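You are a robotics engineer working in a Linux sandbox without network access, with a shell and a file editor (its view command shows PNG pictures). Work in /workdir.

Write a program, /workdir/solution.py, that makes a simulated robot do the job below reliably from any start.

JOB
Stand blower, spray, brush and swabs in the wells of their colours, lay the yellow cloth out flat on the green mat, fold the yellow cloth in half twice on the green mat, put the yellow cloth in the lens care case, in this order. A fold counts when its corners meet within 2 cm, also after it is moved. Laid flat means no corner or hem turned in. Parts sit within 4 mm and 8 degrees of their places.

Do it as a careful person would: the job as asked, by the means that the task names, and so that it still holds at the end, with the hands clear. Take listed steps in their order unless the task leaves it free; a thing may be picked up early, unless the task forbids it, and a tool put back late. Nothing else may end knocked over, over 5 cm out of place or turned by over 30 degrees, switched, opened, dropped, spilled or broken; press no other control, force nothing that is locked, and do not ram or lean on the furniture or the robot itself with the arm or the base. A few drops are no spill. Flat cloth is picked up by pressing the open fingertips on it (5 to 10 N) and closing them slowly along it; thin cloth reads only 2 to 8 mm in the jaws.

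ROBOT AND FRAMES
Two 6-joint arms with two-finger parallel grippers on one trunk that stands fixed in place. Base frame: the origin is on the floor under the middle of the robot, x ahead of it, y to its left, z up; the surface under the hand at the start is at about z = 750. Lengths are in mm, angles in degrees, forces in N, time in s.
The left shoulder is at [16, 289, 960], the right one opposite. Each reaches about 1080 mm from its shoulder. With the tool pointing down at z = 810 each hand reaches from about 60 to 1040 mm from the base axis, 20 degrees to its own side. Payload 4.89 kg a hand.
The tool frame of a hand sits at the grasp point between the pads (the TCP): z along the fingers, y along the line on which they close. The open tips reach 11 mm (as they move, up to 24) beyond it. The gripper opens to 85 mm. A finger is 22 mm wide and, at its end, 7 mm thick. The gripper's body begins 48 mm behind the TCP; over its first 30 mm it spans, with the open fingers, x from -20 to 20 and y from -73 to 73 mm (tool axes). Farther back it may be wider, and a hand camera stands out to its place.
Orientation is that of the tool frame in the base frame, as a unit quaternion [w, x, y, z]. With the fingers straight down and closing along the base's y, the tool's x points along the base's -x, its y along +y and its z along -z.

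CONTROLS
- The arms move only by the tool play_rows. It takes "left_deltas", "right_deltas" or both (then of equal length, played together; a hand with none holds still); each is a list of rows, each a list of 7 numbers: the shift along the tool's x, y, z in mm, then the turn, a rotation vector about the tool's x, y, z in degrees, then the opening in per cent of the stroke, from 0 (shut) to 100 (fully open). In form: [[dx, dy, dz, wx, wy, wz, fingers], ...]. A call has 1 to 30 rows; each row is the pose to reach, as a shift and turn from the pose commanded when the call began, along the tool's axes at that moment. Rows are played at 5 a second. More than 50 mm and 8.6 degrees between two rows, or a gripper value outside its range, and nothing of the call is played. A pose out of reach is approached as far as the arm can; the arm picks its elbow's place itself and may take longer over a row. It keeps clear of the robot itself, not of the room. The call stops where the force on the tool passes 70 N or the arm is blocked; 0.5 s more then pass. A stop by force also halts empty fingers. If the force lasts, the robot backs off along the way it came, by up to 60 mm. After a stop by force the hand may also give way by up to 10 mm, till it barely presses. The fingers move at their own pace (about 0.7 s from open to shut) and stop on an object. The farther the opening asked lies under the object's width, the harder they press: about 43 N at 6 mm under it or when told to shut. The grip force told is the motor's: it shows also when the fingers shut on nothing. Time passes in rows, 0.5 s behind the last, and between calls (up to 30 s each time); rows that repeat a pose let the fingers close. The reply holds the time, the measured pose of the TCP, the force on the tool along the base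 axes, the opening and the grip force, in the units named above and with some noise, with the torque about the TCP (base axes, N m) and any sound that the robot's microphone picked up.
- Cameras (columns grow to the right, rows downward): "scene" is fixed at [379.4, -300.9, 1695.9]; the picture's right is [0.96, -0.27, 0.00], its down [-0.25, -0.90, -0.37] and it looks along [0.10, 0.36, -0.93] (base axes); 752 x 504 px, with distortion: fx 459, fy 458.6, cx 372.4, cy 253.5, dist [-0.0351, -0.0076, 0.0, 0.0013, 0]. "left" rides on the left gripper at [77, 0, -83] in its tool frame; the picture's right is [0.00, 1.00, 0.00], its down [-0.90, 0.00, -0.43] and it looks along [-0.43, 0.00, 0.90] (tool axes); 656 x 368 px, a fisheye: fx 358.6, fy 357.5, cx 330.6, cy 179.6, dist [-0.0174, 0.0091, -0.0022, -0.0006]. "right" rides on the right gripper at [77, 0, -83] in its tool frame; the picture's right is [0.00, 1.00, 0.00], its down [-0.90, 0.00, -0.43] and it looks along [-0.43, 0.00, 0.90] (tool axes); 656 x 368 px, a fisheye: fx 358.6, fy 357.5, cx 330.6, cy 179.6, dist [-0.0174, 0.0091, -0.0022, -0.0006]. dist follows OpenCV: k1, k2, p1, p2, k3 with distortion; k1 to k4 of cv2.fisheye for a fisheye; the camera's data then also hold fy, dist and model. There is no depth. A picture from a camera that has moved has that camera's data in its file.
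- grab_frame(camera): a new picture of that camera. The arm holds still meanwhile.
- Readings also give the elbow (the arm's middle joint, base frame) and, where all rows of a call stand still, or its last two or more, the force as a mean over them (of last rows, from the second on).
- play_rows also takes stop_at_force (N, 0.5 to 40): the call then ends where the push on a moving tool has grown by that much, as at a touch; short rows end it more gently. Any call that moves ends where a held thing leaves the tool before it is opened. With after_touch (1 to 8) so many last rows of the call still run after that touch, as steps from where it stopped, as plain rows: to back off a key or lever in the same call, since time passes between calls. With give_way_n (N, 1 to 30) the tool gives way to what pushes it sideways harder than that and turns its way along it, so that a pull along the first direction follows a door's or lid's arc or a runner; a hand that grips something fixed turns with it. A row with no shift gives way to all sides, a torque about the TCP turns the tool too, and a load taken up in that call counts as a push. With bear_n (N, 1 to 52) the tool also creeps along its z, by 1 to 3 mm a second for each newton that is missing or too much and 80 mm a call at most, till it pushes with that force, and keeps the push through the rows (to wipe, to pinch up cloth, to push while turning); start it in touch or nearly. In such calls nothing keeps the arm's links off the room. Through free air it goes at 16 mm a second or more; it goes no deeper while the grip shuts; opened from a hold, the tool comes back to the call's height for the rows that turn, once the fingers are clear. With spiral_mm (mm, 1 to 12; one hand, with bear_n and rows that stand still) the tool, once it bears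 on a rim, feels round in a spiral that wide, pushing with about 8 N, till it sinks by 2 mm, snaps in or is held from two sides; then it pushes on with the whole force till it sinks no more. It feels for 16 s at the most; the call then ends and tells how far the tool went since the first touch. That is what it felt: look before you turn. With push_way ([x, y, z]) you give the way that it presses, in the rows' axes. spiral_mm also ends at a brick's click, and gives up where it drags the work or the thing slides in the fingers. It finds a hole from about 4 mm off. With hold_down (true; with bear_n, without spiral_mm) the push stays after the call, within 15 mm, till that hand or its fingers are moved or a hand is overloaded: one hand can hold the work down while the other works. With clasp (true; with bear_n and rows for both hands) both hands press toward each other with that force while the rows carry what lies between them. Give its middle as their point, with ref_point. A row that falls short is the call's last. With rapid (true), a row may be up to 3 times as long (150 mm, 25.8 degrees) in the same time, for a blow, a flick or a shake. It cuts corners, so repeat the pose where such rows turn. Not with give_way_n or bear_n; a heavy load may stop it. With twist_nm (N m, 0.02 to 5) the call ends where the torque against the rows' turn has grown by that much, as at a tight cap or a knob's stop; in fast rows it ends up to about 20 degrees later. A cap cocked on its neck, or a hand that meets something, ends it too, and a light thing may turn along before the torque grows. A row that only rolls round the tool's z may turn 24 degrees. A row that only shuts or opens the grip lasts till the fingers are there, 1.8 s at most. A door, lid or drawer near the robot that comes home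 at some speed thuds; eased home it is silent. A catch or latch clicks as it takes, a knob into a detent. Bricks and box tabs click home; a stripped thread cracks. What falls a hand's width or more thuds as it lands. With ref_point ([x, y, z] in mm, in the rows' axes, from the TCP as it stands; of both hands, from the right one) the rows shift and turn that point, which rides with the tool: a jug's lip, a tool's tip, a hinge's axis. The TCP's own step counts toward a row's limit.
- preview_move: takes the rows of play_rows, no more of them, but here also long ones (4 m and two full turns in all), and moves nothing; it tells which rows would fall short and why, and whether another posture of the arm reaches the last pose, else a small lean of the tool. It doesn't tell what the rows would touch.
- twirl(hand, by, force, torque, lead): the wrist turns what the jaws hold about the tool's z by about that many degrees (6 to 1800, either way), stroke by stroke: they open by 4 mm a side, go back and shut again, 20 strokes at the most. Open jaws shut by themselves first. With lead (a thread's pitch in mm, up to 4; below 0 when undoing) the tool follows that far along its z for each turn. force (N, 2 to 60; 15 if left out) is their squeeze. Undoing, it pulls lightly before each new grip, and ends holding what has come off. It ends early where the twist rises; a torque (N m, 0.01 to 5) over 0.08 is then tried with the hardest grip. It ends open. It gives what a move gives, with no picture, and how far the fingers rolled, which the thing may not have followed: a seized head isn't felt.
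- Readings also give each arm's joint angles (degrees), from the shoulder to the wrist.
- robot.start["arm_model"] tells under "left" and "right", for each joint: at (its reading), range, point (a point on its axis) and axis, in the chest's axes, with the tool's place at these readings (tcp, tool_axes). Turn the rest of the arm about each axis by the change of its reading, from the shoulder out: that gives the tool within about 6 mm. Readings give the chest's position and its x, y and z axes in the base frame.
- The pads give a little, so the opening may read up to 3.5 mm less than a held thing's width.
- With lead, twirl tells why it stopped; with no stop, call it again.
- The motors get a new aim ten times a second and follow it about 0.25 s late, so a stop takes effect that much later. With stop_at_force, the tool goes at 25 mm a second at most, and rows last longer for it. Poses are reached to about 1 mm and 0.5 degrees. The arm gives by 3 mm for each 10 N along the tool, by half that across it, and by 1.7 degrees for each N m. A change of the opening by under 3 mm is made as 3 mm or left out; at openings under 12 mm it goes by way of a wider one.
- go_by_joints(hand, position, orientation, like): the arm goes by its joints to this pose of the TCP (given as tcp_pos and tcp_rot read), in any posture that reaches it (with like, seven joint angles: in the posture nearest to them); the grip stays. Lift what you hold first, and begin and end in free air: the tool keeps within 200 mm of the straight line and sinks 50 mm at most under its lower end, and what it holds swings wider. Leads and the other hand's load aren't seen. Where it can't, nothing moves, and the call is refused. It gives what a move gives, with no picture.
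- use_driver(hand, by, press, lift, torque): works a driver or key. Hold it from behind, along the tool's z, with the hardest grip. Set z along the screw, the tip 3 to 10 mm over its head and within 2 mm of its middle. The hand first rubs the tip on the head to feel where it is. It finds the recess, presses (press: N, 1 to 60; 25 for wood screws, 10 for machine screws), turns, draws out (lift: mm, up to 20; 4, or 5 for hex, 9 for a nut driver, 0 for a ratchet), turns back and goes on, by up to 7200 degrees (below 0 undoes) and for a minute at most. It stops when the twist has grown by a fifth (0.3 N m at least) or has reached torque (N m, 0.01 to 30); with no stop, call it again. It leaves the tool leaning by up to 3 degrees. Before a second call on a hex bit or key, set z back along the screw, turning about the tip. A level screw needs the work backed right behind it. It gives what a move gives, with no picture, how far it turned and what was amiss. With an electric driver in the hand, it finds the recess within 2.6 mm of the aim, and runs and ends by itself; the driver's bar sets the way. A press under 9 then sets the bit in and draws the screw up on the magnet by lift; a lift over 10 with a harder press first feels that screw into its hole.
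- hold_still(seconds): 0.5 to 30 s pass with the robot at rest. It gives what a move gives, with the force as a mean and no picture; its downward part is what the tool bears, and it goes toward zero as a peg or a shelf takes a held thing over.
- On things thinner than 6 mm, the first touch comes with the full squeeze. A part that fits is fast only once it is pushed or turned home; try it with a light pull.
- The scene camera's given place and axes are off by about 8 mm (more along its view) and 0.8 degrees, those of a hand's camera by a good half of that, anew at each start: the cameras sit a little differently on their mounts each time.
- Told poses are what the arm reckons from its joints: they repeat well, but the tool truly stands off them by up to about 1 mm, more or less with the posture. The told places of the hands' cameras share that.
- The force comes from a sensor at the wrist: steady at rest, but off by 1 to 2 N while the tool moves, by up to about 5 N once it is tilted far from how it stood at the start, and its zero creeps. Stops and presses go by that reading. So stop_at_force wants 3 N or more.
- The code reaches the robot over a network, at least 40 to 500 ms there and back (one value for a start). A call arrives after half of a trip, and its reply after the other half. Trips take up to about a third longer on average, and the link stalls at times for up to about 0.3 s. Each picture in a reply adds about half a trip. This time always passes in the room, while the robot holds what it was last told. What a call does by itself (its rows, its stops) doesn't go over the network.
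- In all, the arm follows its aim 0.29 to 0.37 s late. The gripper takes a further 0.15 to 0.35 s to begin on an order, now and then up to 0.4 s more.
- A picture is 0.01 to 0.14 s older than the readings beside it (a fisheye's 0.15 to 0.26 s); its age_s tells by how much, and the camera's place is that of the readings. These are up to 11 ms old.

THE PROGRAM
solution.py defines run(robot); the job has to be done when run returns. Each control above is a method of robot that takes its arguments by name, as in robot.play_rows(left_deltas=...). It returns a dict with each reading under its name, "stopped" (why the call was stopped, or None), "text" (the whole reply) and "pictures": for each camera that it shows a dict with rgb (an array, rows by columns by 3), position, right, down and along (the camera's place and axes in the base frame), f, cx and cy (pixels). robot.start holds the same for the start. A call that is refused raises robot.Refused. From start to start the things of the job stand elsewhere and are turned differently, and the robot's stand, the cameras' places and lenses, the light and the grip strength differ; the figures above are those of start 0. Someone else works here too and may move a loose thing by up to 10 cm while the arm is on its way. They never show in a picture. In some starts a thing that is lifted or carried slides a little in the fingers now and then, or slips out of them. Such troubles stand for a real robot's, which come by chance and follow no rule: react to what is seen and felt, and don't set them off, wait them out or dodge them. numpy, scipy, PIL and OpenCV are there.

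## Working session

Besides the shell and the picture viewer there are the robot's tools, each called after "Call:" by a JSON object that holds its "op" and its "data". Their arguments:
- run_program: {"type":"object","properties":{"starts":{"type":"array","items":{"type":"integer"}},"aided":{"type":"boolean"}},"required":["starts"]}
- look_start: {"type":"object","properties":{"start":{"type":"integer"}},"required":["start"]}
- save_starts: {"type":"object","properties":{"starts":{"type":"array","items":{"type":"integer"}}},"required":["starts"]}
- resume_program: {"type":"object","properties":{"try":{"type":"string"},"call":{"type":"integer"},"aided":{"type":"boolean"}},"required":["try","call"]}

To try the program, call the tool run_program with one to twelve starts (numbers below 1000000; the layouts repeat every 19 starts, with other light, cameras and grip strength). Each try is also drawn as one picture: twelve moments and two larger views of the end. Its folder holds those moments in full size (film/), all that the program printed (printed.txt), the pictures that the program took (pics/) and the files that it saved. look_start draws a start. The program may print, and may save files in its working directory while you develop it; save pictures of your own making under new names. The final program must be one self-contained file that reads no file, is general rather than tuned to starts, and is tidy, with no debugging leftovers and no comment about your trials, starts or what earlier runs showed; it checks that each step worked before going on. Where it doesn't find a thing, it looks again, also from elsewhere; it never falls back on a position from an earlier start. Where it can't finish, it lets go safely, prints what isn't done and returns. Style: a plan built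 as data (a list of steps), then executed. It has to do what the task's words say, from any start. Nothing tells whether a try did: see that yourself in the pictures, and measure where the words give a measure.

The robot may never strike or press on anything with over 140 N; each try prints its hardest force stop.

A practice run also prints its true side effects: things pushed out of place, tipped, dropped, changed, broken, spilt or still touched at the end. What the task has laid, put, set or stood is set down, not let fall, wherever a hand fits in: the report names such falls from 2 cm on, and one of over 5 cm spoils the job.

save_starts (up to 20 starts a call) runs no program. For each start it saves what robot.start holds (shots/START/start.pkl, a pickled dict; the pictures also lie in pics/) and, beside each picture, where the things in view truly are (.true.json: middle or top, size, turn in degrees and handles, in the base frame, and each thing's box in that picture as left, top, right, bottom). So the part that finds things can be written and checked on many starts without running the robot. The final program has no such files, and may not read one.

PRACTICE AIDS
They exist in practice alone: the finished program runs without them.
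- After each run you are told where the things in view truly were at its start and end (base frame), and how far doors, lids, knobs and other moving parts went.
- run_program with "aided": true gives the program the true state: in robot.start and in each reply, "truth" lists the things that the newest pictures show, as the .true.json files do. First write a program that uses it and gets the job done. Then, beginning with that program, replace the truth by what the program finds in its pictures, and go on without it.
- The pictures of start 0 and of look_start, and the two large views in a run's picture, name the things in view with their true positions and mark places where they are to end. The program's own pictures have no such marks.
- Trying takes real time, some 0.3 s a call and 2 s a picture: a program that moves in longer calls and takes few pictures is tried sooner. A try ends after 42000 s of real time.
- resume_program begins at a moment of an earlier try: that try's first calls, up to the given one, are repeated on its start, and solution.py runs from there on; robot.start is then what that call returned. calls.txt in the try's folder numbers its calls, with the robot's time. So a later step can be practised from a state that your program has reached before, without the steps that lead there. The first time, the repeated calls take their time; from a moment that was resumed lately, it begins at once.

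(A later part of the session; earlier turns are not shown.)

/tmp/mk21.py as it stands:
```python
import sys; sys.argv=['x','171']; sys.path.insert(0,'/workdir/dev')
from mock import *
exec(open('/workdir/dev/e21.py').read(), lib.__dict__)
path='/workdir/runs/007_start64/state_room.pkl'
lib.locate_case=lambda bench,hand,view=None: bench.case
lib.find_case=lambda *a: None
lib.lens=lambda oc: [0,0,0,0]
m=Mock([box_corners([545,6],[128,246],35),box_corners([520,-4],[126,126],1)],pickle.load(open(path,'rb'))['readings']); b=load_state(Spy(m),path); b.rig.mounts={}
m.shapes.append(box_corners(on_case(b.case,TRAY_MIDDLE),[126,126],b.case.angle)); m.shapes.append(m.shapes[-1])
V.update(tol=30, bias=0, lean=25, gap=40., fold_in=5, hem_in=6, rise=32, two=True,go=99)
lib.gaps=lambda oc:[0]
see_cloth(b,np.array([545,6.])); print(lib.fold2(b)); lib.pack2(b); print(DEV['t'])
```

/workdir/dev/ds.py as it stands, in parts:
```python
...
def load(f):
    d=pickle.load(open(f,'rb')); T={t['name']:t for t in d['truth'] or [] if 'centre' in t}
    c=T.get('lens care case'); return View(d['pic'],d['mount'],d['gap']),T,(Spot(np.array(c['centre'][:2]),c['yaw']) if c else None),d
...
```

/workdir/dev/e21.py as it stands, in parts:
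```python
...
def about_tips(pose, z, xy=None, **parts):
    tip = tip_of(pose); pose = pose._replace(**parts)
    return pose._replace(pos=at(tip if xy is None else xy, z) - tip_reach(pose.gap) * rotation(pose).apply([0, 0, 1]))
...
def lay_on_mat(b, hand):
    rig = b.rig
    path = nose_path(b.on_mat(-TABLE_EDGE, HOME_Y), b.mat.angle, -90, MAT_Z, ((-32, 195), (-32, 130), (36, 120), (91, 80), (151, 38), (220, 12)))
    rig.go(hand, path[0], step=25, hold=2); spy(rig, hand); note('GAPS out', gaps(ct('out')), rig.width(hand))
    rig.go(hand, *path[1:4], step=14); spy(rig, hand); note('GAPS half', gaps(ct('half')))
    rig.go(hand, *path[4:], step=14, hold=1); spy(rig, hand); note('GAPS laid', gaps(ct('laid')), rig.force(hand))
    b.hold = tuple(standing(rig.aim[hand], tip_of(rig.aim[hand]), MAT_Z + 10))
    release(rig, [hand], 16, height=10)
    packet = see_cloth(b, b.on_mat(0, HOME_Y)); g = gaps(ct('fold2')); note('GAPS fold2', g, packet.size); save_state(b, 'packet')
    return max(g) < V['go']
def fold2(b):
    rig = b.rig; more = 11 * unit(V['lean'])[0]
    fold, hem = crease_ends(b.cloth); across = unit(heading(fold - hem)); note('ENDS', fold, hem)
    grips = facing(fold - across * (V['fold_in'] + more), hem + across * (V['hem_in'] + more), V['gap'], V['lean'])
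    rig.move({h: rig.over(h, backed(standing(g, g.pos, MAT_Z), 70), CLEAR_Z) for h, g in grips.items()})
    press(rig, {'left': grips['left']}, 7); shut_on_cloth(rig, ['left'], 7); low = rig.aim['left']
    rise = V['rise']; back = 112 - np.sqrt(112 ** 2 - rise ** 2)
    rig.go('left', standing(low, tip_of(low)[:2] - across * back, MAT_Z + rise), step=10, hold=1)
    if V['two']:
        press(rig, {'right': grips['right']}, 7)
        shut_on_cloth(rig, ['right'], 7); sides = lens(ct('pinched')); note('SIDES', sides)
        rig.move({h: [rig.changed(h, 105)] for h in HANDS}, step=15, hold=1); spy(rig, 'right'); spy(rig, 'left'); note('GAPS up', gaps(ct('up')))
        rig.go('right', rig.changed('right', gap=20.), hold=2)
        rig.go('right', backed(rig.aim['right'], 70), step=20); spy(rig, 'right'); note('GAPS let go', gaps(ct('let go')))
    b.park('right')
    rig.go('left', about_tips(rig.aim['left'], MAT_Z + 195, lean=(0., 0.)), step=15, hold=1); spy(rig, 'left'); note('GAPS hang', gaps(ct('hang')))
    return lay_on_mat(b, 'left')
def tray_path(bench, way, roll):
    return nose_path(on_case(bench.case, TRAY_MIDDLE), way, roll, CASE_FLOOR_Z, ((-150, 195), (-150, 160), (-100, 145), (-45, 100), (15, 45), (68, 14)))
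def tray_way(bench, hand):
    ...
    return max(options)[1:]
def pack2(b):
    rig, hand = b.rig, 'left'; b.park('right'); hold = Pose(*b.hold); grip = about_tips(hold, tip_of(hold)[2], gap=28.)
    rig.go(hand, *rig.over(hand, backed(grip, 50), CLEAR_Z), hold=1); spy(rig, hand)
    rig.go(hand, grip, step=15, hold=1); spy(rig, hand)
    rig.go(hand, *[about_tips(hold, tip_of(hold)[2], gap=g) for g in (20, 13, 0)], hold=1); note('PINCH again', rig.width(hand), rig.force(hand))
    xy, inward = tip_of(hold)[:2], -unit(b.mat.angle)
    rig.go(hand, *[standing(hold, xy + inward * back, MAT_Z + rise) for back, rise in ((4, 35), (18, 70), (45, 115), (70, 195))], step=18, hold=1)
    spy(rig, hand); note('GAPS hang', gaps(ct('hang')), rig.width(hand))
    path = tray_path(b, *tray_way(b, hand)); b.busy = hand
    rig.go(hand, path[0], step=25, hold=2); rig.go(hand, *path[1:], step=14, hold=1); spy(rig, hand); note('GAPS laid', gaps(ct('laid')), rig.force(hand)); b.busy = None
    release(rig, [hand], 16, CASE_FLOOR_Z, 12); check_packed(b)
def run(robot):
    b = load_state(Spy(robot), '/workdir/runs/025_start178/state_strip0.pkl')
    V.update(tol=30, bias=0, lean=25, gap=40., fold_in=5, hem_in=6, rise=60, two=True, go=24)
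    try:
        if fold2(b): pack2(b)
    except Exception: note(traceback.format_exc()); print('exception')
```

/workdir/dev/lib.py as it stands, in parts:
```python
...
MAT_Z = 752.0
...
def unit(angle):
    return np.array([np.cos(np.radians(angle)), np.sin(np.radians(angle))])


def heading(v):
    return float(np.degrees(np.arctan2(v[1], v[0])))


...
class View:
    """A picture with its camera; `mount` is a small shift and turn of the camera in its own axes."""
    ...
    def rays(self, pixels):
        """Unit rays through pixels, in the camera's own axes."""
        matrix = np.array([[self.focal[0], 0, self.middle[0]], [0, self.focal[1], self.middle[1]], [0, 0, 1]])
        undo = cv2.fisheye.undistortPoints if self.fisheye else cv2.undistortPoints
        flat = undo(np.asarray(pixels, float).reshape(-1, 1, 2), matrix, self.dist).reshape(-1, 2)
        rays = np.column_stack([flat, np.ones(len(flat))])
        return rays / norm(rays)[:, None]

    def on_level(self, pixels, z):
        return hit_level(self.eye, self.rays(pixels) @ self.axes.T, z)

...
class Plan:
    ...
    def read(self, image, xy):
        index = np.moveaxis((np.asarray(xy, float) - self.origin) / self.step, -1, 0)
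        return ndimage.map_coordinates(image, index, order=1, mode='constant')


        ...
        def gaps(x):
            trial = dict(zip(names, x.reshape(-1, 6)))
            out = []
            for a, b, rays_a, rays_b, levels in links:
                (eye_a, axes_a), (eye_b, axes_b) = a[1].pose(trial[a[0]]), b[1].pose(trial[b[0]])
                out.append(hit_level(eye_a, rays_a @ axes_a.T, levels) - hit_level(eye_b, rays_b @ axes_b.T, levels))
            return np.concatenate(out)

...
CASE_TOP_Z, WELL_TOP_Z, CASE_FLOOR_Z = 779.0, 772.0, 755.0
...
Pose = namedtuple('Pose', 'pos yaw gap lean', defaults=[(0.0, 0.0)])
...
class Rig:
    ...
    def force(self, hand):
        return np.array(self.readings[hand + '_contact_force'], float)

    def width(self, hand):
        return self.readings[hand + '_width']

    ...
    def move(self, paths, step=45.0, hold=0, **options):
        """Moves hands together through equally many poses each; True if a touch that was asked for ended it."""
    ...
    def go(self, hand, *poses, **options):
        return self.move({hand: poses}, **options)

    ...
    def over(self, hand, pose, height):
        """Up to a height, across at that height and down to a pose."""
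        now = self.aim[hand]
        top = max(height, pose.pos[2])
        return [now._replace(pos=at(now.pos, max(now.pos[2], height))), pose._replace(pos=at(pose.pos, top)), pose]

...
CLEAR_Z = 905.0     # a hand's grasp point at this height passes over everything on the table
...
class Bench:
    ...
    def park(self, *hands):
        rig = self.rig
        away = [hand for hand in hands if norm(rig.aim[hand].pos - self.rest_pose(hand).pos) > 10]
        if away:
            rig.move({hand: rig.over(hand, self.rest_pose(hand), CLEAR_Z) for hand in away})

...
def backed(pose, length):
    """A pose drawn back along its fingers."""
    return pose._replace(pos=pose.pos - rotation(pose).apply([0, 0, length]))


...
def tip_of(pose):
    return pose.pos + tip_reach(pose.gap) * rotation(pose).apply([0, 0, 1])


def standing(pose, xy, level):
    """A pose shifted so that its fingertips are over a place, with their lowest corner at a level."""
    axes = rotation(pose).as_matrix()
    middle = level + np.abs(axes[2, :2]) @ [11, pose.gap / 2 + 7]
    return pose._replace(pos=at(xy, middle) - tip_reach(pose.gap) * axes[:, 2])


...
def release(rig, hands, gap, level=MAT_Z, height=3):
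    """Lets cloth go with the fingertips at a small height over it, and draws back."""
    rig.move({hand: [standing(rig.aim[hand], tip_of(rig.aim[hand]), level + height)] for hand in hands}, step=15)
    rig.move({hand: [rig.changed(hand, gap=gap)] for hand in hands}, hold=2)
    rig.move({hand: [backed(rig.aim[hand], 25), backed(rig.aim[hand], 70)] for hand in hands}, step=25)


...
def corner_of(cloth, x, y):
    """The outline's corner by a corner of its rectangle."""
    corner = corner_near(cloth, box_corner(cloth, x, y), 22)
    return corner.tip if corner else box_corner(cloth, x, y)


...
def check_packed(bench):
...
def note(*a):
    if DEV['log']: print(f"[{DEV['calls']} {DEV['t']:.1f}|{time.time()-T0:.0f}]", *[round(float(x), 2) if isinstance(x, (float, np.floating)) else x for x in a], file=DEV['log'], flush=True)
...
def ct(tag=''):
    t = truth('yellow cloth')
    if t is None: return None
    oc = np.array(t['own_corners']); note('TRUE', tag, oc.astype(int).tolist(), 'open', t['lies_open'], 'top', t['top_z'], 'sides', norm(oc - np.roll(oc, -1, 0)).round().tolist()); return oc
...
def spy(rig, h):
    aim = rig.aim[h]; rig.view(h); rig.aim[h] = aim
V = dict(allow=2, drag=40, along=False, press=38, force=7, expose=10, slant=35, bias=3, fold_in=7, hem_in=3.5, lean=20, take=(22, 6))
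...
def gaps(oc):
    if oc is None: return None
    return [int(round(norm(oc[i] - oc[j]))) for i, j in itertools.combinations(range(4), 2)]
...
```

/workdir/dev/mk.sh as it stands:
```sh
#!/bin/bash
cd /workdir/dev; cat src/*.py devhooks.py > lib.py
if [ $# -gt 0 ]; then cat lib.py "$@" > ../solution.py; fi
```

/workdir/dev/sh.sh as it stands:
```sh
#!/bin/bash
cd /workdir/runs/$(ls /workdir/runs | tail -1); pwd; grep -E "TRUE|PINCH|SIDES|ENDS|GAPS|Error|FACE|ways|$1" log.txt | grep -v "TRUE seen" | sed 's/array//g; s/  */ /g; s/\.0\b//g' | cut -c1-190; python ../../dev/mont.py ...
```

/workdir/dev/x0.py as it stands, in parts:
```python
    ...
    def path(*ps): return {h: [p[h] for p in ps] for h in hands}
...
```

View /tmp/m.jpg

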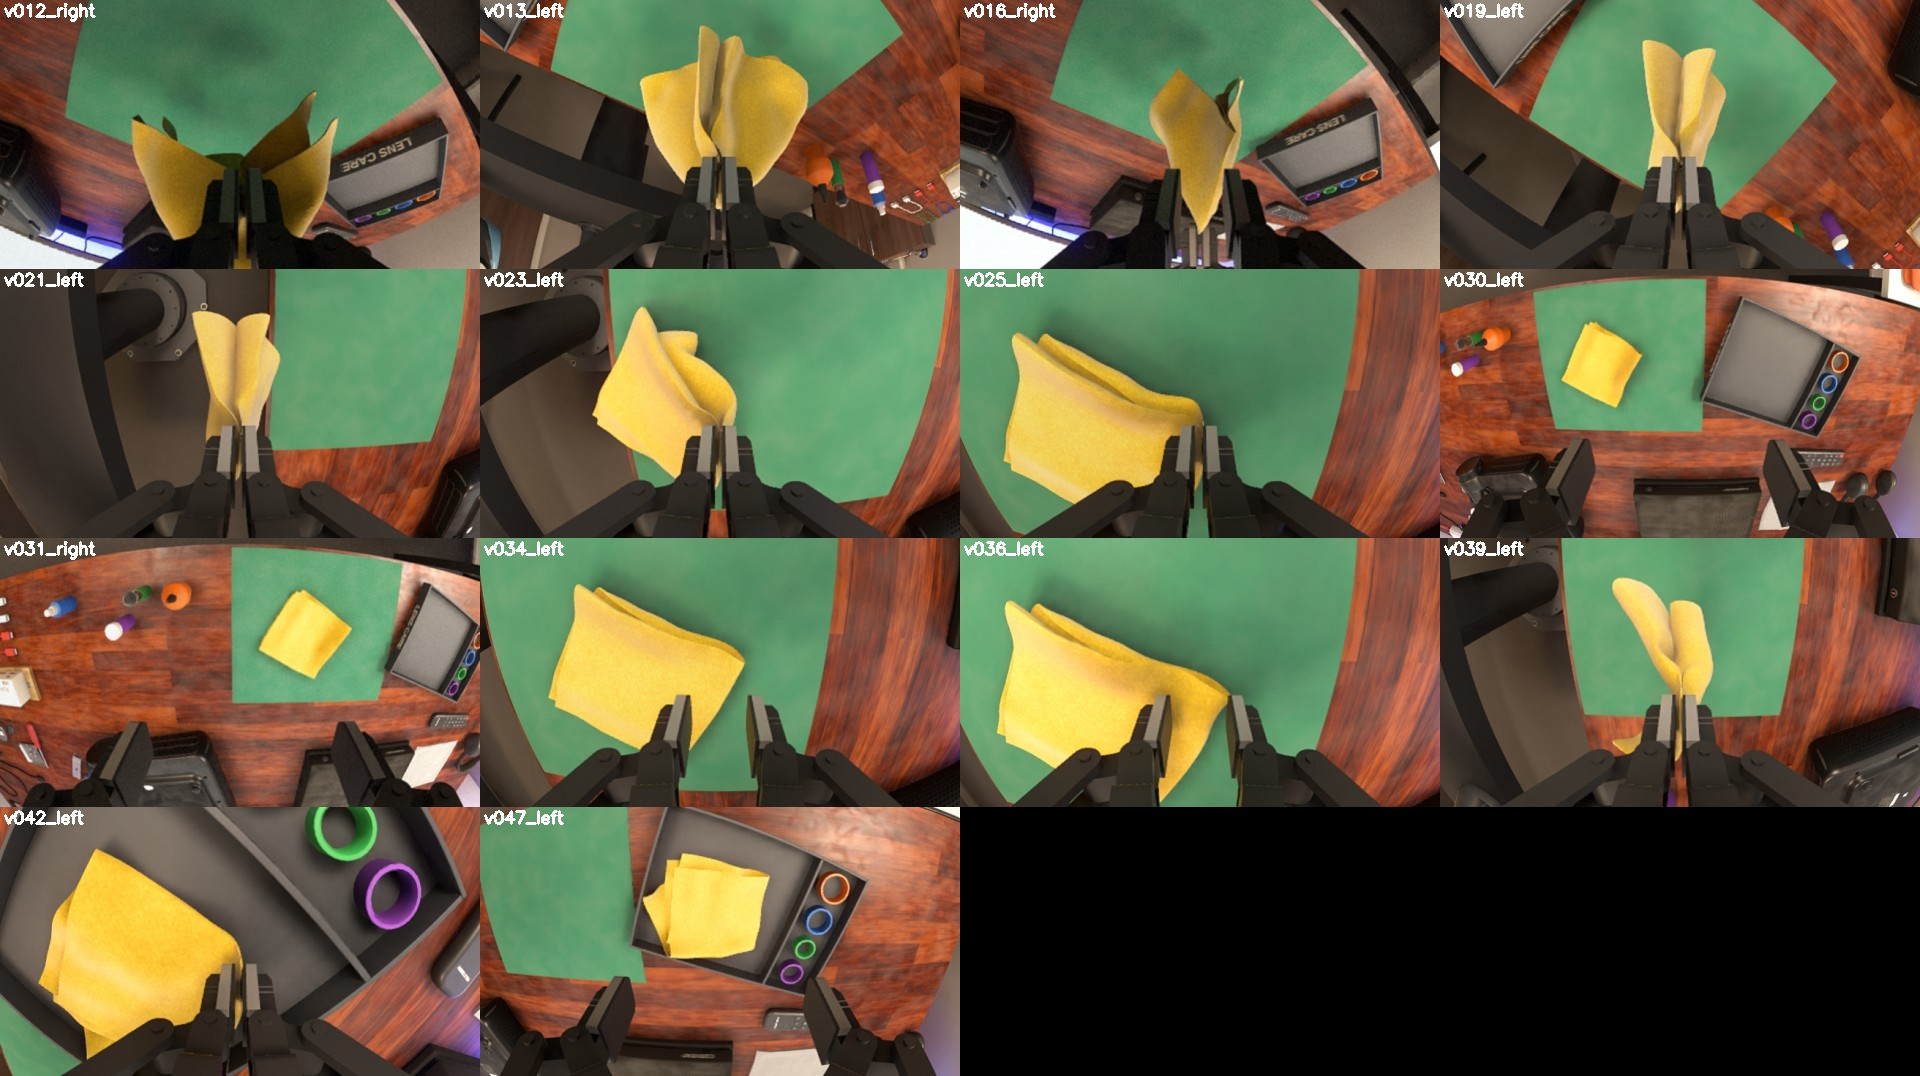

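```bash
cd /workdir/dev; cat src/10_camera.py | sed -n 1,135p; cat mont.py; grep -E "move" ../runs/031_start178/log.txt | sed 's/array//g; s/  */ /g' | cut -c1-150 | sed -n 17,36p
```

```text
"""Stands four lens care items in their wells, spreads and folds the cloth, and packs it.

Lengths are in mm, angles in degrees, forces in N; places are in the base frame.
"""
import contextlib
import functools
import itertools
import re
from collections import namedtuple

import cv2
import numpy as np
from scipy import ndimage
from scipy.optimize import least_squares, minimize
from scipy.spatial.transform import Rotation as Rot

HANDS = ('left', 'right')
TABLE_Z = 750.0
MAT_Z = 752.0


class Trouble(Exception):
    """A step cannot be finished."""


# ---------------------------------------------------------------- plane geometry

def unit(angle):
    return np.array([np.cos(np.radians(angle)), np.sin(np.radians(angle))])


def heading(v):
    return float(np.degrees(np.arctan2(v[1], v[0])))


def turned(points, angle):
    c, s = unit(angle)
    return np.asarray(points, float) @ np.array([[c, s], [-s, c]])


def wrap(angle, near=0.0, period=360.0):
    return (angle - near + period / 2) % period - period / 2 + near


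def norm(v):
    return np.linalg.norm(v, axis=-1)


def at(xy, z):
    return np.array([xy[0], xy[1], z], float)


def box_corners(middle, size, angle=0.0):
    signs = np.array([[1, 1], [-1, 1], [-1, -1], [1, -1]])
    return turned(signs * np.asarray(size) / 2, angle) + middle


def box_distance(points, middle, size, angle=0.0):
    """Signed distance of points from a rectangle, negative inside."""
    q = np.abs(turned(np.asarray(points) - middle, -angle)) - np.asarray(size) / 2
    return norm(np.maximum(q, 0)) + np.minimum(q.max(axis=-1), 0)


# ---------------------------------------------------------------- cameras

class View:
    """A picture with its camera; `mount` is a small shift and turn of the camera in its own axes."""

    def __init__(self, picture, mount=None, gap=85.0):
        self.picture = picture
        self.rgb = np.ascontiguousarray(picture['rgb'])
        self.fisheye = picture.get('model') == 'fisheye'
        self.dist = np.array(picture.get('dist', np.zeros(5)), float)
        self.focal = np.array([picture['f'], picture.get('fy', picture['f'])])
        self.middle = np.array([picture['cx'], picture['cy']])
        self.told_axes = np.stack([picture[k] for k in ('right', 'down', 'along')], axis=1)
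        self.eye, self.axes = self.pose(np.zeros(6) if mount is None else mount)
        self.clear = np.ones(self.rgb.shape[:2], np.uint8)
        if self.fisheye:
            finger = FINGER_SHUT + (FINGER_OPEN - FINGER_SHUT) * gap / 85
            for side in (1, -1):
                cv2.fillPoly(self.clear, [np.int32(finger * [side, 1] + self.middle)], 0)

    def pose(self, mount):
        turn = Rot.from_rotvec(mount[3:], degrees=True).as_matrix()
        return self.picture['position'] + self.told_axes @ mount[:3], self.told_axes @ turn

    def project(self, points):
        x, y, z = np.moveaxis((np.asarray(points, float) - self.eye) @ self.axes, -1, 0)
        k = self.dist
        if self.fisheye:
            r = np.maximum(np.hypot(x, y), 1e-9)
            t = np.arctan2(r, z)
            gain = t * np.polyval([k[3], k[2], k[1], k[0], 1], t * t) / r
            u, v = x * gain, y * gain
            valid = t < 1.35
        else:
            a, b = x / np.maximum(z, 1), y / np.maximum(z, 1)
            r2 = a * a + b * b
            gain = np.polyval([k[4], k[1], k[0], 1], r2)
            u = a * gain + 2 * k[2] * a * b + k[3] * (r2 + 2 * a * a)
            v = b * gain + k[2] * (r2 + 2 * b * b) + 2 * k[3] * a * b
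            valid = r2 < 1.6
        return np.where(valid[..., None], np.stack([u, v], -1) * self.focal + self.middle, -1000.0)

    def rays(self, pixels):
        """Unit rays through pixels, in the camera's own axes."""
        matrix = np.array([[self.focal[0], 0, self.middle[0]], [0, self.focal[1], self.middle[1]], [0, 0, 1]])
        undo = cv2.fisheye.undistortPoints if self.fisheye else cv2.undistortPoints
        flat = undo(np.asarray(pixels, float).reshape(-1, 1, 2), matrix, self.dist).reshape(-1, 2)
        rays = np.column_stack([flat, np.ones(len(flat))])
        return rays / norm(rays)[:, None]

    def on_level(self, pixels, z):
        return hit_level(self.eye, self.rays(pixels) @ self.axes.T, z)

    def sample(self, image, points):
        uv = self.project(points).astype(np.float32)
        grid = uv.reshape(-1, uv.shape[-2], 2)
        out = cv2.remap(image, grid[..., 0], grid[..., 1], cv2.INTER_LINEAR)
        return out.reshape(uv.shape[:-1] + image.shape[2:])


def hit_level(eye, rays, z):
    return eye[:2] + rays[:, :2] * ((z - eye[2]) / np.minimum(rays[:, 2], -1e-3))[:, None]


# A finger's outline in a hand camera's picture, in pixels from the middle.
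FINGER_OPEN = np.array([[325, 200], [275, 115], [200, 110], [150, 42], [105, 42], [90, 95], [115, 200]])
FINGER_SHUT = np.array([[290, 200], [130, 90], [60, 80], [38, 14], [-4, 14], [-4, 95], [-4, 200]])


class Plan:
    """A view redrawn from above on the level z: rows run along x, columns along y."""

import sys,glob,cv2,numpy as np,pickle,os
def rd(f):
    if f.endswith('.pkl'): return pickle.load(open(f,'rb'))['pic']['rgb'][:,:,::-1].copy()
    return cv2.imread(f)
def mont(files,out='/tmp/m.jpg',cols=3,w=656):
    ims=[]
    for f in files:
        im=rd(f) if isinstance(f,str) else f
        im=cv2.resize(im,(w,int(im.shape[0]*w/im.shape[1])),interpolation=cv2.INTER_AREA if w<im.shape[1] else cv2.INTER_CUBIC)
        if isinstance(f,str): cv2.putText(im,os.path.basename(f)[:-4],(4,16),0,.55,(255,255,255),2)
        ims.append(im)
    rows=[]
    for i in range(0,len(ims),cols):
        r=ims[i:i+cols];h=max(a.shape[0] for a in r);R=np.zeros((h,w*cols,3),np.uint8)
        for j,a in enumerate(r):R[:a.shape[0],j*w:(j+1)*w]=a
        rows.append(R)
    cv2.imwrite(out,np.vstack(rows),[1,90])
if __name__=='__main__':
    mont(sys.argv[3:],cols=int(sys.argv[1]),w=int(sys.argv[2]))
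[22 265.1|542] move None {} ('left', ([479.3, -1.5, 854.8]), ([-0.3, -0.3, 0. ]), 2.6)
[24 268.5|595] move None {} ('left', ([607.4, -2.5, 790.1]), ([-4.8, -0.6, 7. ]), 3.6)
[26 269.6|609] move None {} ('left', ([607.6, -2.7, 789. ]), ([-3.7, -1.3, 8.7]), 3.6)
[27 272.6|636] move None {} ('left', ([608.2, -2.9, 791.9]), ([ 0.3, -0.5, 0.3]), 15.8)
[28 273.9|643] move None {} ('left', ([607.8, -2.2, 855.1]), ([ 0.2, -0.3, 0.1]), 15.8)
[29 277.9|650] move None {} ('left', ([ 483.7, 128. , 1116. ]), ([ 0.7, -0.6, 0.1]), 85.1) ('right', ([ 486. , -134.5, 1116.3]), ([-0.1, -0.4, -0.2]),
[32 281.5|659] move None {} ('right', ([ 340.1, -519.9, 1028.8]), ([0.3, 0.3, 0.4]), 85.1)
[33 285.4|665] move None {} ('left', ([611.5, -2.9, 835.7]), ([-0.2, -0.1, 0.2]), 28.4)
[35 287.2|673] move None {} ('left', ([611.5, -2.7, 786.2]), ([ 0.1, -0.4, 0.7]), 28.4)
[37 299.0|794] move None {} ('left', ([611.6, -3.3, 787.5]), ([ 0. , -0.4, 0.9]), 4.0)
[38 302.5|834] move None {} ('left', ([540.6, -2.9, 971.3]), ([-0.1, 0.2, -0.2]), 3.3)
[40 305.9|873] move None {} ('left', ([414.8, 221.9, 973.4]), ([-0.1, -0.3, 0.4]), 3.3)
[41 311.6|954] move None {} ('left', ([611.4, 318.3, 794.6]), ([-1. , -1.2, 1.6]), 3.6)
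[43 312.6|976] move None {} ('left', ([611.6, 318.2, 793.8]), ([-0.5, -0.7, 3. ]), 3.6)
[44 314.3|1001] move None {} ('left', ([611.7, 318.1, 792. ]), ([ 0.1, -0.3, 0.4]), 15.5)
[45 315.6|1011] move None {} ('left', ([610.8, 318.1, 862. ]), ([ 0.1, -0.5, 0.1]), 15.5)
[46 318.6|1019] move None {} ('left', ([527.5, 288.2, 997.5]), ([ 0.1, -0.3, 0.1]), 85.1)
```

```bash
cd /workdir/runs/031_start178; python ../../dev/mont.py 2 900 v025_left.pkl v034_left.pkl v036_left.pkl v039_left.pkl
```

```text
(no output)
```

View /tmp/m.jpg

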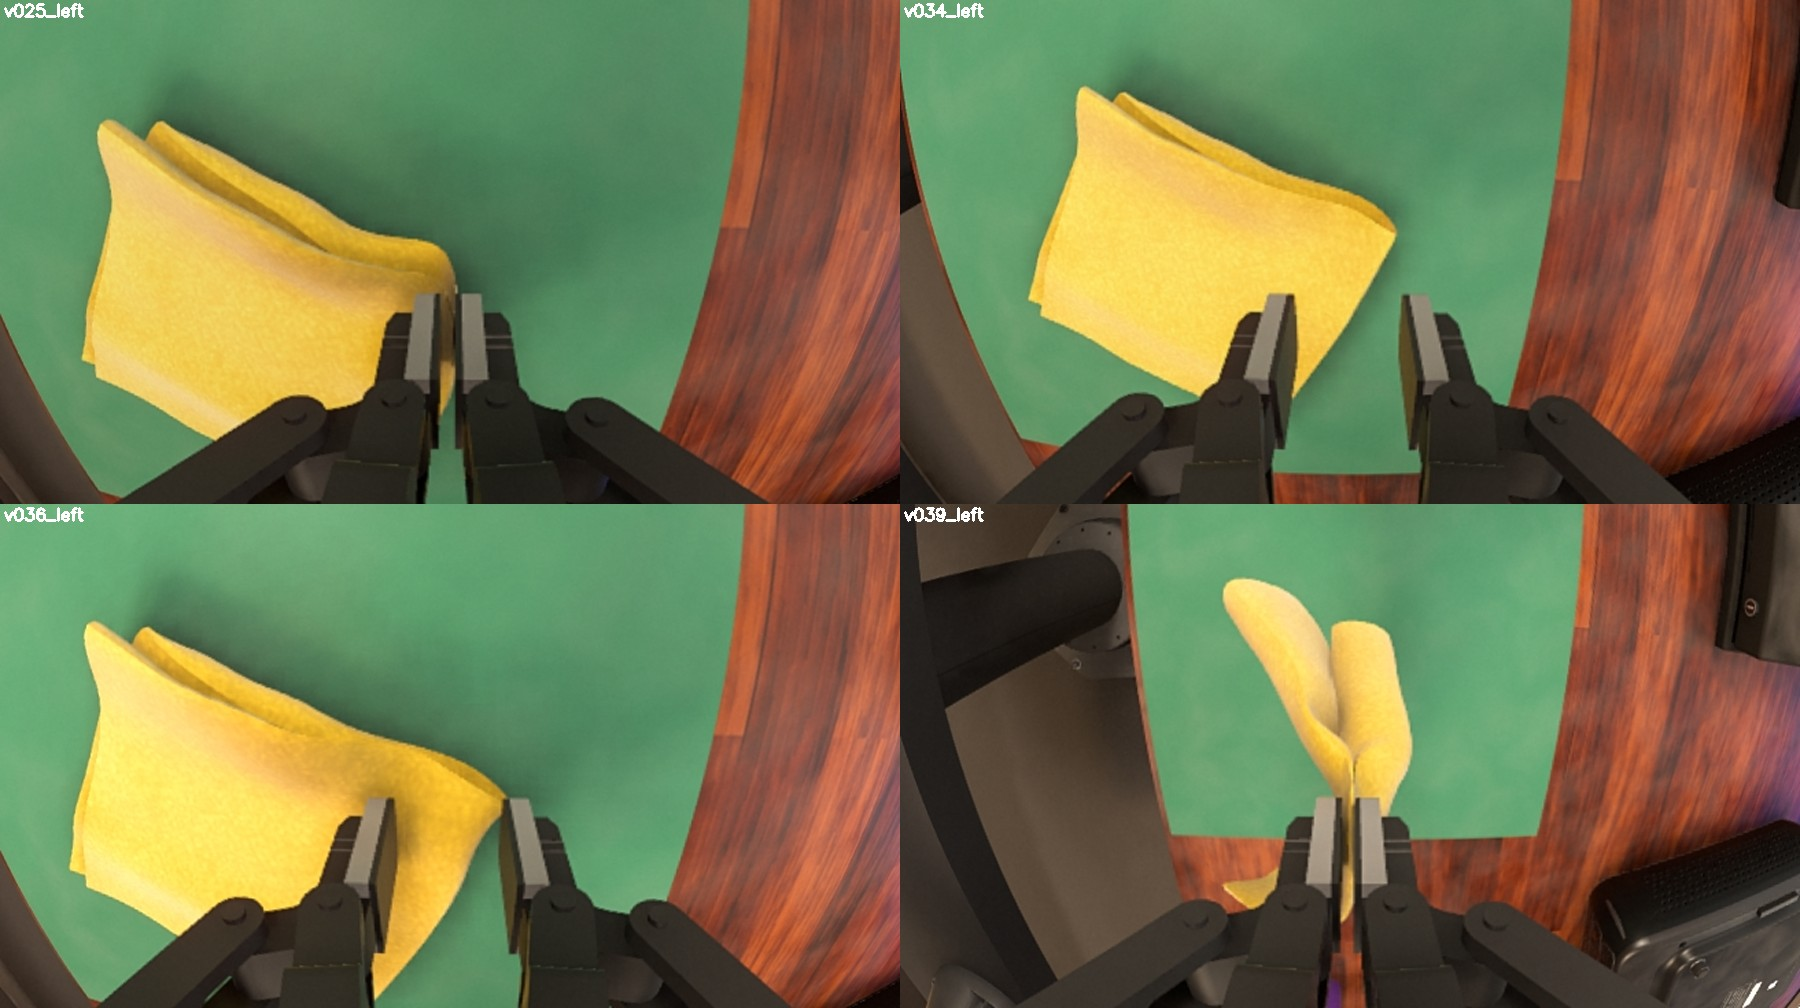

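```bash
cd /workdir/dev; cat > /tmp/tri.py <<'EOF'
import sys; sys.path.insert(0,'/workdir/dev')
from lib import *
def V_(f):
    d=pickle.load(open(f,'rb')); return View(d['pic'],d['mount'],d['gap'])
def tri(obs):
    A=np.zeros((3,3)); b=np.zeros(3)
    for v,p in obs:
        r=(v.rays([p])@v.axes.T)[0]; M=np.eye(3)-np.outer(r,r); A+=M; b+=M@v.eye
    return np.linalg.solve(A,b)
if __name__=='__main__':
    R='/workdir/runs/031_start178/'
    a,b=V_(R+'v034_left.pkl'),V_(R+'v036_left.pkl')
    print(tri([(a,(360.8,171.3)),(b,(366.6,213.6))]))
    print(tri([(a,np.array((1082-900,88))*.729),(b,np.array((92,622-504))*.729)]))
    print(tri([(a,np.array((1122-900,93))*.729),(b,np.array((146,628-504))*.729)]))
    for z in (756,765,772,780): print(z,a.on_level([(360.8,171.3)],z),b.on_level([(366.6,213.6)],z))
EOF
python /tmp/tri.py; grep outline ../runs/031_start178/log.txt | cut -c1-300; grep -n "^def \|^class \|^[A-Z_a-z]* = " src/20_vision.py; sed -n '/^Corner/,$p' src/20_vision.py
```

```text
[630.77 -15.47 727.47]
[520.16  59.59 771.7 ]
[530.9   54.79 761.64]
756 [[628.5   -2.65]] [[626.64   1.81]]
765 [[627.61   1.41]] [[625.51   7.24]]
772 [[626.91   4.57]] [[624.64  11.46]]
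780 [[626.12   8.18]] [[623.63  16.29]]
[31 277.9|653] outline area 0.26 [547.35 -19.19] [134.39 124.65] -30.33 [([575, -103], 97, 2.7, 115), ([633, 3], 92, 4.2, 165), ([528, 59], 99, 7.7, 104), ([463, -27], 111, 1.0, 3)]
[47 318.6|1021] outline area 0.33 [569.56 263.54] [154.19 164.38] -6.78 [([502, 219], 127, -0.0, 3), ([551, 181], 103, -0.1, 13), ([642, 217], 117, -0.0, 103), ([627, 337], 114, -0.0, 159), ([516, 353], 91, -0.0, 114), ([490, 249], 148, -0.0, 7)]
6:COLOURS = {
16:def is_colour(rgb, name):
23:def ramp(x, low, high):
27:def likeness(rgb, name):
47:def largest_patch(mask):
52:def climb(score, start, steps):
61:def grid(*ranges):
69:MAT_SIZE = np.array([296.0, 320.0])
70:Spot = namedtuple('Spot', 'middle angle')
73:def find_mat(views, near, half):
94:Item = namedtuple('Item', 'name colour parts width grip_height well well_radius')
95:ITEMS = (
105:CIRCLE = np.array([unit(a) for a in range(0, 360, 6)])
108:def item_height(item):
112:def slices(item):
122:def discs(item, eye, foot):
129:def outline(middles, radii):
138:def item_scores(view, item, feet):
176:def edge_score(view, item, foot):
195:def find_item(views, item, near, half, level=TABLE_Z, exclude=None):
220:CASE_SIZE = np.array([200.0, 275.0])
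223:CASE_WALLS = [((-98.5, -136), (-98.5, 136)), ((98.5, -136), (98.5, 136)), ((-98.5, -136), (98.5, -136)),
227:def on_case(case, local):
231:def ridge_score(view, points, normals, z, width):
247:def wall_score(view):
253:def ring_score(view, items):
258:def find_case(views, near, half):
306:def find_well(view, case, item, empty):
319:UP = np.array([0.0, 0.0, 1.0])
320:Sight = namedtuple('Sight', 'foot axis')     # axis: the way from the foot to the head
323:def tilt_of(axis):
327:def swung(axis, by):
333:def hull(pixels):
337:def well_mask(view, item, case, margin):
346:def paint_of(view, item, case, seated=False):
352:def paint_places(views, item, case, near):
365:class Patch:
412:def fit_item(views, item, near, case):
435:def stands_at(view, item, foot, case, tilt):
448:def slid_by(view, item, foot, case):
458:CLOTH_SIDE = 246.0
459:SPACING = 2.0       # between the points of an outline
462:Corner = namedtuple('Corner', 'tip inward angle rise index')
464:Cloth = namedtuple('Cloth', 'outline corners area middle size angle')
467:def cross(a, b):
471:def area_of(outline):
475:def line_through(points):
482:def meeting(a, b):
486:def yellow_patch(plan):
491:def outline_of(plan, patch):
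500:def corners_of(outline, rises):
516:def find_cloth(views, near, level=MAT_Z, whole=True, half=300):
532:def corner_near(cloth, xy, within):
537:def is_flat(cloth, allowance):
Corner = namedtuple('Corner', 'tip inward angle rise index')
# outline: anticlockwise from above; middle, size, angle: the smallest rectangle round it.
Cloth = namedtuple('Cloth', 'outline corners area middle size angle')


def cross(a, b):
    return a[..., 0] * b[..., 1] - a[..., 1] * b[..., 0]


def area_of(outline):
    return cross(outline, np.roll(outline, -1, axis=0)).sum() / 2


def line_through(points):
    """A point and the direction of the best line through points."""
    middle = points.mean(axis=0)
    way = np.linalg.svd(points - middle, full_matrices=False)[2][0]
    return middle, way * np.sign(way @ (points[-1] - points[0]))


def meeting(a, b):
    return a[0] + a[1] * cross(b[0] - a[0], b[1]) / cross(a[1], b[1])


def yellow_patch(plan):
    yellow = ndimage.binary_opening(is_colour(cv2.GaussianBlur(plan.rgb, (0, 0), 0.8), 'yellow'), np.ones((3, 3)))
    return ndimage.binary_fill_holes(largest_patch(yellow & plan.seen))


def outline_of(plan, patch):
    contours, _ = cv2.findContours(patch.astype(np.uint8), cv2.RETR_EXTERNAL, cv2.CHAIN_APPROX_NONE)
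    points = ndimage.gaussian_filter1d(plan.place(contours[0][:, 0]), 1.5, axis=0, mode='wrap')
    points = points if area_of(points) > 0 else points[::-1]
    points = np.vstack([points, points[:1]])
    along = np.concatenate([[0], np.cumsum(norm(np.diff(points, axis=0)))])
    return np.column_stack([np.interp(np.arange(0, along[-1], SPACING), along, c) for c in points.T])


def corners_of(outline, rises):
    """The pointed places of an outline."""
    before, after = outline - np.roll(outline, 9, axis=0), np.roll(outline, -9, axis=0) - outline
    turns = np.degrees(np.arctan2(cross(before, after), (before * after).sum(axis=1)))
    rises = ndimage.uniform_filter1d(rises, 31, mode='wrap')
    corners = []
    for index in np.flatnonzero((turns > 35) & (turns == ndimage.maximum_filter1d(turns, 15, mode='wrap'))):
        one, two = (line_through(outline.take(index + way * np.arange(2, 17), axis=0, mode='wrap')) for way in (1, -1))
        angle = wrap(heading(two[1]) - heading(one[1]), 180)
        if 20 < angle < 150:
            tip = meeting(one, two)
            tip = tip if norm(tip - outline[index]) < 5 else outline[index]
            corners.append(Corner(tip, heading(one[1]) + angle / 2, angle, rises[index], index))
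    return corners


def find_cloth(views, near, level=MAT_Z, whole=True, half=300):
    """The cloth as far as the views agree on it; with `whole`, None unless each shows all of it."""
    plans = [Plan(view, near, half, level + 2) for view in views]
    patches = [yellow_patch(plan) for plan in plans]
    if whole and any((patch & ~ndimage.binary_erosion(plan.seen, iterations=3)).any() for plan, patch in zip(plans, patches)):
        return None
    common = largest_patch(np.all(patches, axis=0))
    if common.sum() < 3000:
        return None
    outline = outline_of(plans[0], common)
    rises = plans[0].read(ndimage.distance_transform_edt(np.any(patches, axis=0)), outline) - 1
    middle, size, angle = cv2.minAreaRect(outline.astype(np.float32))
    size = size[::-1] if abs(wrap(angle, 0, 180)) > 45 else size
    return Cloth(outline, corners_of(outline, rises), common.sum(), np.array(middle), np.array(size), wrap(angle, 0, 90))


def corner_near(cloth, xy, within):
    corners = [c for c in (cloth.corners if cloth else []) if norm(c.tip - xy) < within]
    return min(corners, key=lambda c: norm(c.tip - xy), default=None)


def is_flat(cloth, allowance):
    """Four square corners, a full side apart, round the full area: no corner or hem is turned in."""
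    tips = np.array([c.tip for c in cloth.corners if abs(c.angle - 90) < 13 + allowance]).reshape(-1, 2)
    return (len(tips) == 4 and np.abs(norm(tips - np.roll(tips, 1, axis=0)) - CLOTH_SIDE).max() < 7 + allowance
            and cloth.area > CLOTH_SIDE * (CLOTH_SIDE - 4 - allowance))
```

```bash
cd /workdir/dev; python - <<'EOF'
s=open('e21.py').read()
a=s.index('def pack2'); b=s.index('def run(')
s=s[:a]+'''def nose_of(b, packet):
    corners = [corner_of(packet, x, y) for x in (-1, 1) for y in (-1, 1)]
    nose = max(corners, key=lambda xy: xy @ unit(b.mat.angle))
    return nose - [6, 0], heading(nose - packet.middle)
def pack2(b):
    rig, hand = b.rig, 'left'; b.park('right'); nose, way = nose_of(b, b.cloth); note('NOSE', nose, way)
    grip = standing(Pose(None, way - 90, V['ngap'], -unit(way) * V['nlean']), nose - unit(way) * V['ndepth'], MAT_Z + 1)
    rig.go(hand, *rig.over(hand, backed(grip, 50), CLEAR_Z), hold=1); spy(rig, hand)
    rig.go(hand, grip, step=15, hold=1); spy(rig, hand)
    tip = tip_of(grip); note('TIP', tip)
    rig.go(hand, *[standing(grip._replace(gap=g), tip, MAT_Z + 1 + 3 * (g < 15)) for g in (32, 26, 20, 13, 0)], hold=1); note('PINCH again', rig.width(hand), rig.force(hand)); spy(rig, hand)
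    hold, inward = rig.aim[hand], -unit(way)
    rig.go(hand, *[standing(hold._replace(lean=hold.lean * k), tip[:2] + inward * back, MAT_Z + rise) for back, rise, k in ((4, 35, 1), (18, 70, 0.6), (45, 115, 0.2), (70, 195, 0))], step=18, hold=1)
    spy(rig, hand); note('GAPS hang', gaps(ct('hang')), rig.width(hand))
    path = tray_path(b, *tray_way(b, hand)); b.busy = hand
    rig.go(hand, path[0], step=25, hold=2); rig.go(hand, *path[1:], step=14, hold=1); spy(rig, hand); note('GAPS laid', gaps(ct('laid')), rig.force(hand)); b.busy = None
    release(rig, [hand], 16, CASE_FLOOR_Z, 14); check_packed(b)
'''+s[b:]
s=s.replace("rig.move({h: rig.over(h, backed(standing(g, g.pos, MAT_Z), 70), CLEAR_Z) for h, g in grips.items()})","b.park('right'); g = grips['left']; rig.go('left', *rig.over('left', backed(standing(g, g.pos, MAT_Z), 50), CLEAR_Z))")
s=s.replace("    b.park('right')\n    rig.go('left', about_tips(rig.aim['left'], MAT_Z + 195, lean=(0., 0.))","    low = rig.aim['left']; xy = tip_of(low)[:2]\n    rig.go('left', about_tips(low, MAT_Z + 125, xy - across * 25, lean=low.lean * 0.4), step=15, hold=1); spy(rig, 'left'); ct('mid')\n    rig.go('left', about_tips(rig.aim['left'], MAT_Z + 195, lean=(0., 0.))")
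s=s.replace("(220, 12)","(220, 15)").replace("release(rig, [hand], 16, height=10)","release(rig, [hand], 16, height=15)")
s=s.replace("lean=25, gap=40., fold_in=5, hem_in=6, rise=60, two=True, go=24","lean=33, gap=40., fold_in=5, hem_in=6, rise=60, two=False, go=28, ngap=40., nlean=30, ndepth=16")
open('e22.py','w').write(s)
EOF
./mk.sh e22.py; sed 's/e21/e22/; s/two=True,go=99/two=False,go=99, ngap=40., nlean=30, ndepth=16/' /tmp/mk21.py > /tmp/mk22.py; python /tmp/mk22.py
```

```text
True
73.39999999999999
```

Call:
{"op": "resume_program", "data": {"try": "025_start178", "call": 101, "aided": true}}

```text
start 178: the program ran to its end; ended at 263 s after 23 calls; force stops 0; side effects: none; picture: runs/032_start178/film.png
truly, at the start (base frame, mm): lens care case middle [563.0, 177.0, 766.0], turned -19.0 degrees; orange air blower middle [471.0, -236.0, 799.0], turned 100.0 degrees; blue spray bottle middle [474.0, -469.0, 791.0], turned -47.0 degrees; green lens brush middle [466.0, -300.0, 794.0], turned 124.0 degrees; purple swab tube middle [518.0, -341.0, 787.0], turned -135.0 degrees; yellow cloth middle [618.0, -301.0, 767.0], its own corners [[630.0, -200.0, 751.0], [580.0, -280.0, 751.0], [547.0, -411.0, 751.0], [713.0, -287.0, 755.0]], 35% lying open; green mat top [544.0, 10.0, 752.0], turned -90.0 degrees; lens care case top [551.0, 142.0, 757.0], turned -19.0 degrees; lens cap middle [783.0, -433.0, 822.0], turned -78.0 degrees; focus ring middle [792.0, -431.0, 822.0], turned to 20.0 degrees (shut 0.0, open 120.0); console power button middle [824.0, 57.0, 788.0], slid to -0.0 (shut 0.0, open 2.0); tilt foot middle [826.0, -356.0, 857.0], turned -77.0 degrees; rubber foot middle [831.0, -222.0, 868.0], turned -78.0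 degrees; rubber foot middle [880.0, -445.0, 868.0], turned -78.0 degrees; red video plug middle [526.0, -703.0, 756.0], turned 0.0 degrees; white power plug middle [483.0, -703.0, 755.0], turned 0.0 degrees
truly, at the end (base frame, mm): lens care case middle [562.0, 325.0, 765.0], turned -19.0 degrees; orange air blower middle [471.0, -236.0, 799.0], turned 100.0 degrees; blue spray bottle middle [474.0, -469.0, 791.0], turned -47.0 degrees; green lens brush middle [466.0, -300.0, 794.0], turned 124.0 degrees; purple swab tube middle [518.0, -341.0, 787.0], turned -135.0 degrees; yellow cloth middle [544.0, 5.0, 756.0], its own corners [[578.0, -117.0, 760.0], [577.0, -118.0, 758.0], [430.0, 77.0, 758.0], [435.0, 73.0, 758.0]], 48% lying open; green mat top [544.0, 10.0, 752.0], turned -90.0 degrees; lens care case top [550.0, 290.0, 756.0], turned -19.0 degrees; rubber foot middle [831.0, -222.0, 868.0], turned -78.0 degrees
truly, parts that move: focus ring turns from 0 (shut) to 120 (open) degrees: 20 at the start, 20 to 20 on the way, 20 at the end; console power button slides from 0 (shut) to 2 (open) mm: -0 at the start, -0 to -0 on the way, -0 at the end
```

```bash
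cd /workdir; dev/sh.sh "bear" 4 480
```

```text
/workdir/runs/032_start178
[0 0|2] ENDS [591.03 39.61] [489.48 -31.64]
[4 230.8|54] move None {'bear_n': 7} ('left', ([591.7, 38.3, 781.5]), ([1.8, 2.4, 6.3]), 40.9)
[5 238.1|137] move None {'bear_n': 7} ('left', ([590.2, 36.8, 779.6]), ([0.9, 0.3, 7.3]), 0)
[9 242.9|160] TRUE mid [[577, -117, 757], [577, -119, 756], [430, 77, 757], [435, 73, 758]] open 0.47 top 778 sides [2, 245, 6, 237]
[11 244.9|167] TRUE hang [[577, -117, 757], [577, -119, 756], [430, 77, 757], [435, 73, 758]] open 0.47 top 778 sides [2, 245, 6, 237]
[11 244.9|167] GAPS hang [2, 243, 237, 245, 239, 6]
[13 247.8|174] TRUE out [[577, -117, 757], [577, -119, 756], [430, 77, 757], [435, 73, 758]] open 0.47 top 778 sides [2, 245, 6, 237]
[13 247.8|174] GAPS out [2, 243, 237, 245, 239, 6] 0
[15 251.6|184] TRUE half [[577, -117, 757], [577, -119, 756], [430, 77, 757], [435, 73, 758]] open 0.47 top 778 sides [2, 245, 6, 237]
[15 251.6|184] GAPS half [2, 243, 237, 245, 239, 6]
[17 255|200] TRUE laid [[577, -117, 758], [577, -119, 757], [430, 77, 758], [435, 73, 758]] open 0.47 top 777 sides [2, 245, 6, 237]
[17 255|200] GAPS laid [2, 243, 237, 245, 239, 6] [-0.4 -0.1 0.6]
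[23 262.9|238] TRUE fold2 [[578, -117, 760], [577, -118, 758], [430, 77, 758], [435, 73, 758]] open 0.48 top 779 sides [2, 244, 6, 238]
[23 262.9|238] GAPS fold2 [2, 244, 238, 244, 238, 6] [135.14 245.29]
```

View /tmp/m.jpg

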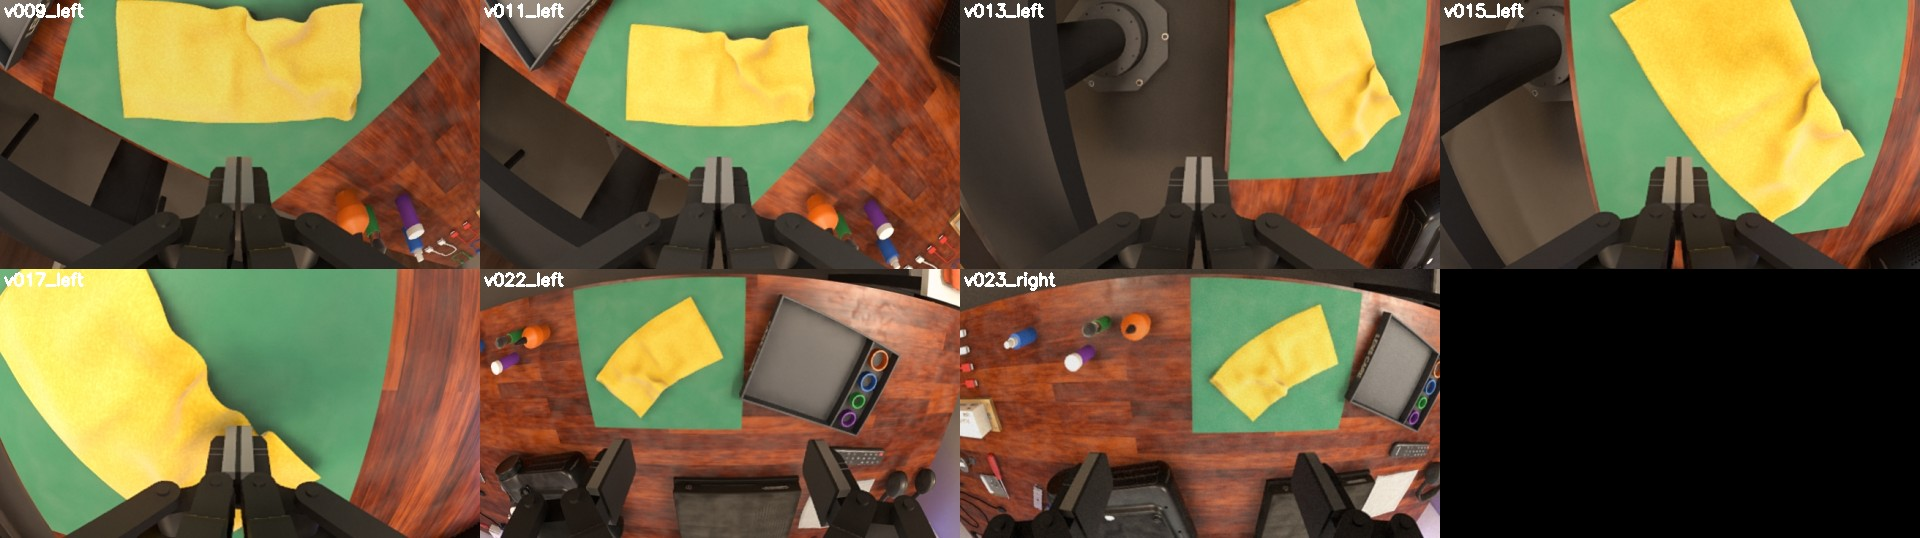

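```bash
cd /workdir/dev; sed -i 's/lean=33/lean=25/' e22.py; sed -i "s/press(rig, {'left': grips\['left'\]}, 7); shut_on_cloth(rig, \['left'\], 7); low = rig.aim\['left'\]/press(rig, {'left': grips['left']}, 7); assert shut_on_cloth(rig, ['left'], 7); low = rig.aim['left']/" e22.py; grep -n "assert" e22.py; ./mk.sh e22.py; grep -E "move" ../runs/032_start178/log.txt | sed 's/array//g; s/  */ /g' | cut -c1-150 | head -8
```

```text
26:    press(rig, {'left': grips['left']}, 7); assert shut_on_cloth(rig, ['left'], 7); low = rig.aim['left']
[1 221.4|11] move None {} ('right', ([ 339.6, -519.5, 1028.9]), ([ 0.4, 0.3, -0.1]), 85.1)
[2 227.2|27] move None {} ('left', ([611.3, 52.6, 819.4]), ([-0.8, -0.6, 1.2]), 40.3)
[3 228.9|36] move None {} ('left', ([592. , 39.1, 782.5]), ([-0.1, 0.3, 0.9]), 40.3)
[4 230.8|54] move None {'bear_n': 7} ('left', ([591.7, 38.3, 781.5]), ([1.8, 2.4, 6.3]), 40.9)
[5 238.1|137] move None {'bear_n': 7} ('left', ([590.2, 36.8, 779.6]), ([0.9, 0.3, 7.3]), 0.0)
[6 239.0|144] move stopped in row 3 (left hand): the held thing left the tool; the commanded pose is now the measured one {} ('left', ([588. , 36.7, 7
[7 241.1|153] move None {} ('left', ([574.1, 27.1, 838.2]), ([-0.7, -0.5, 0. ]), 0.0)
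[8 242.9|158] move None {} ('left', ([547.4, 8.2, 900.6]), ([-0.1, -0.5, 0.3]), 0.0)
```

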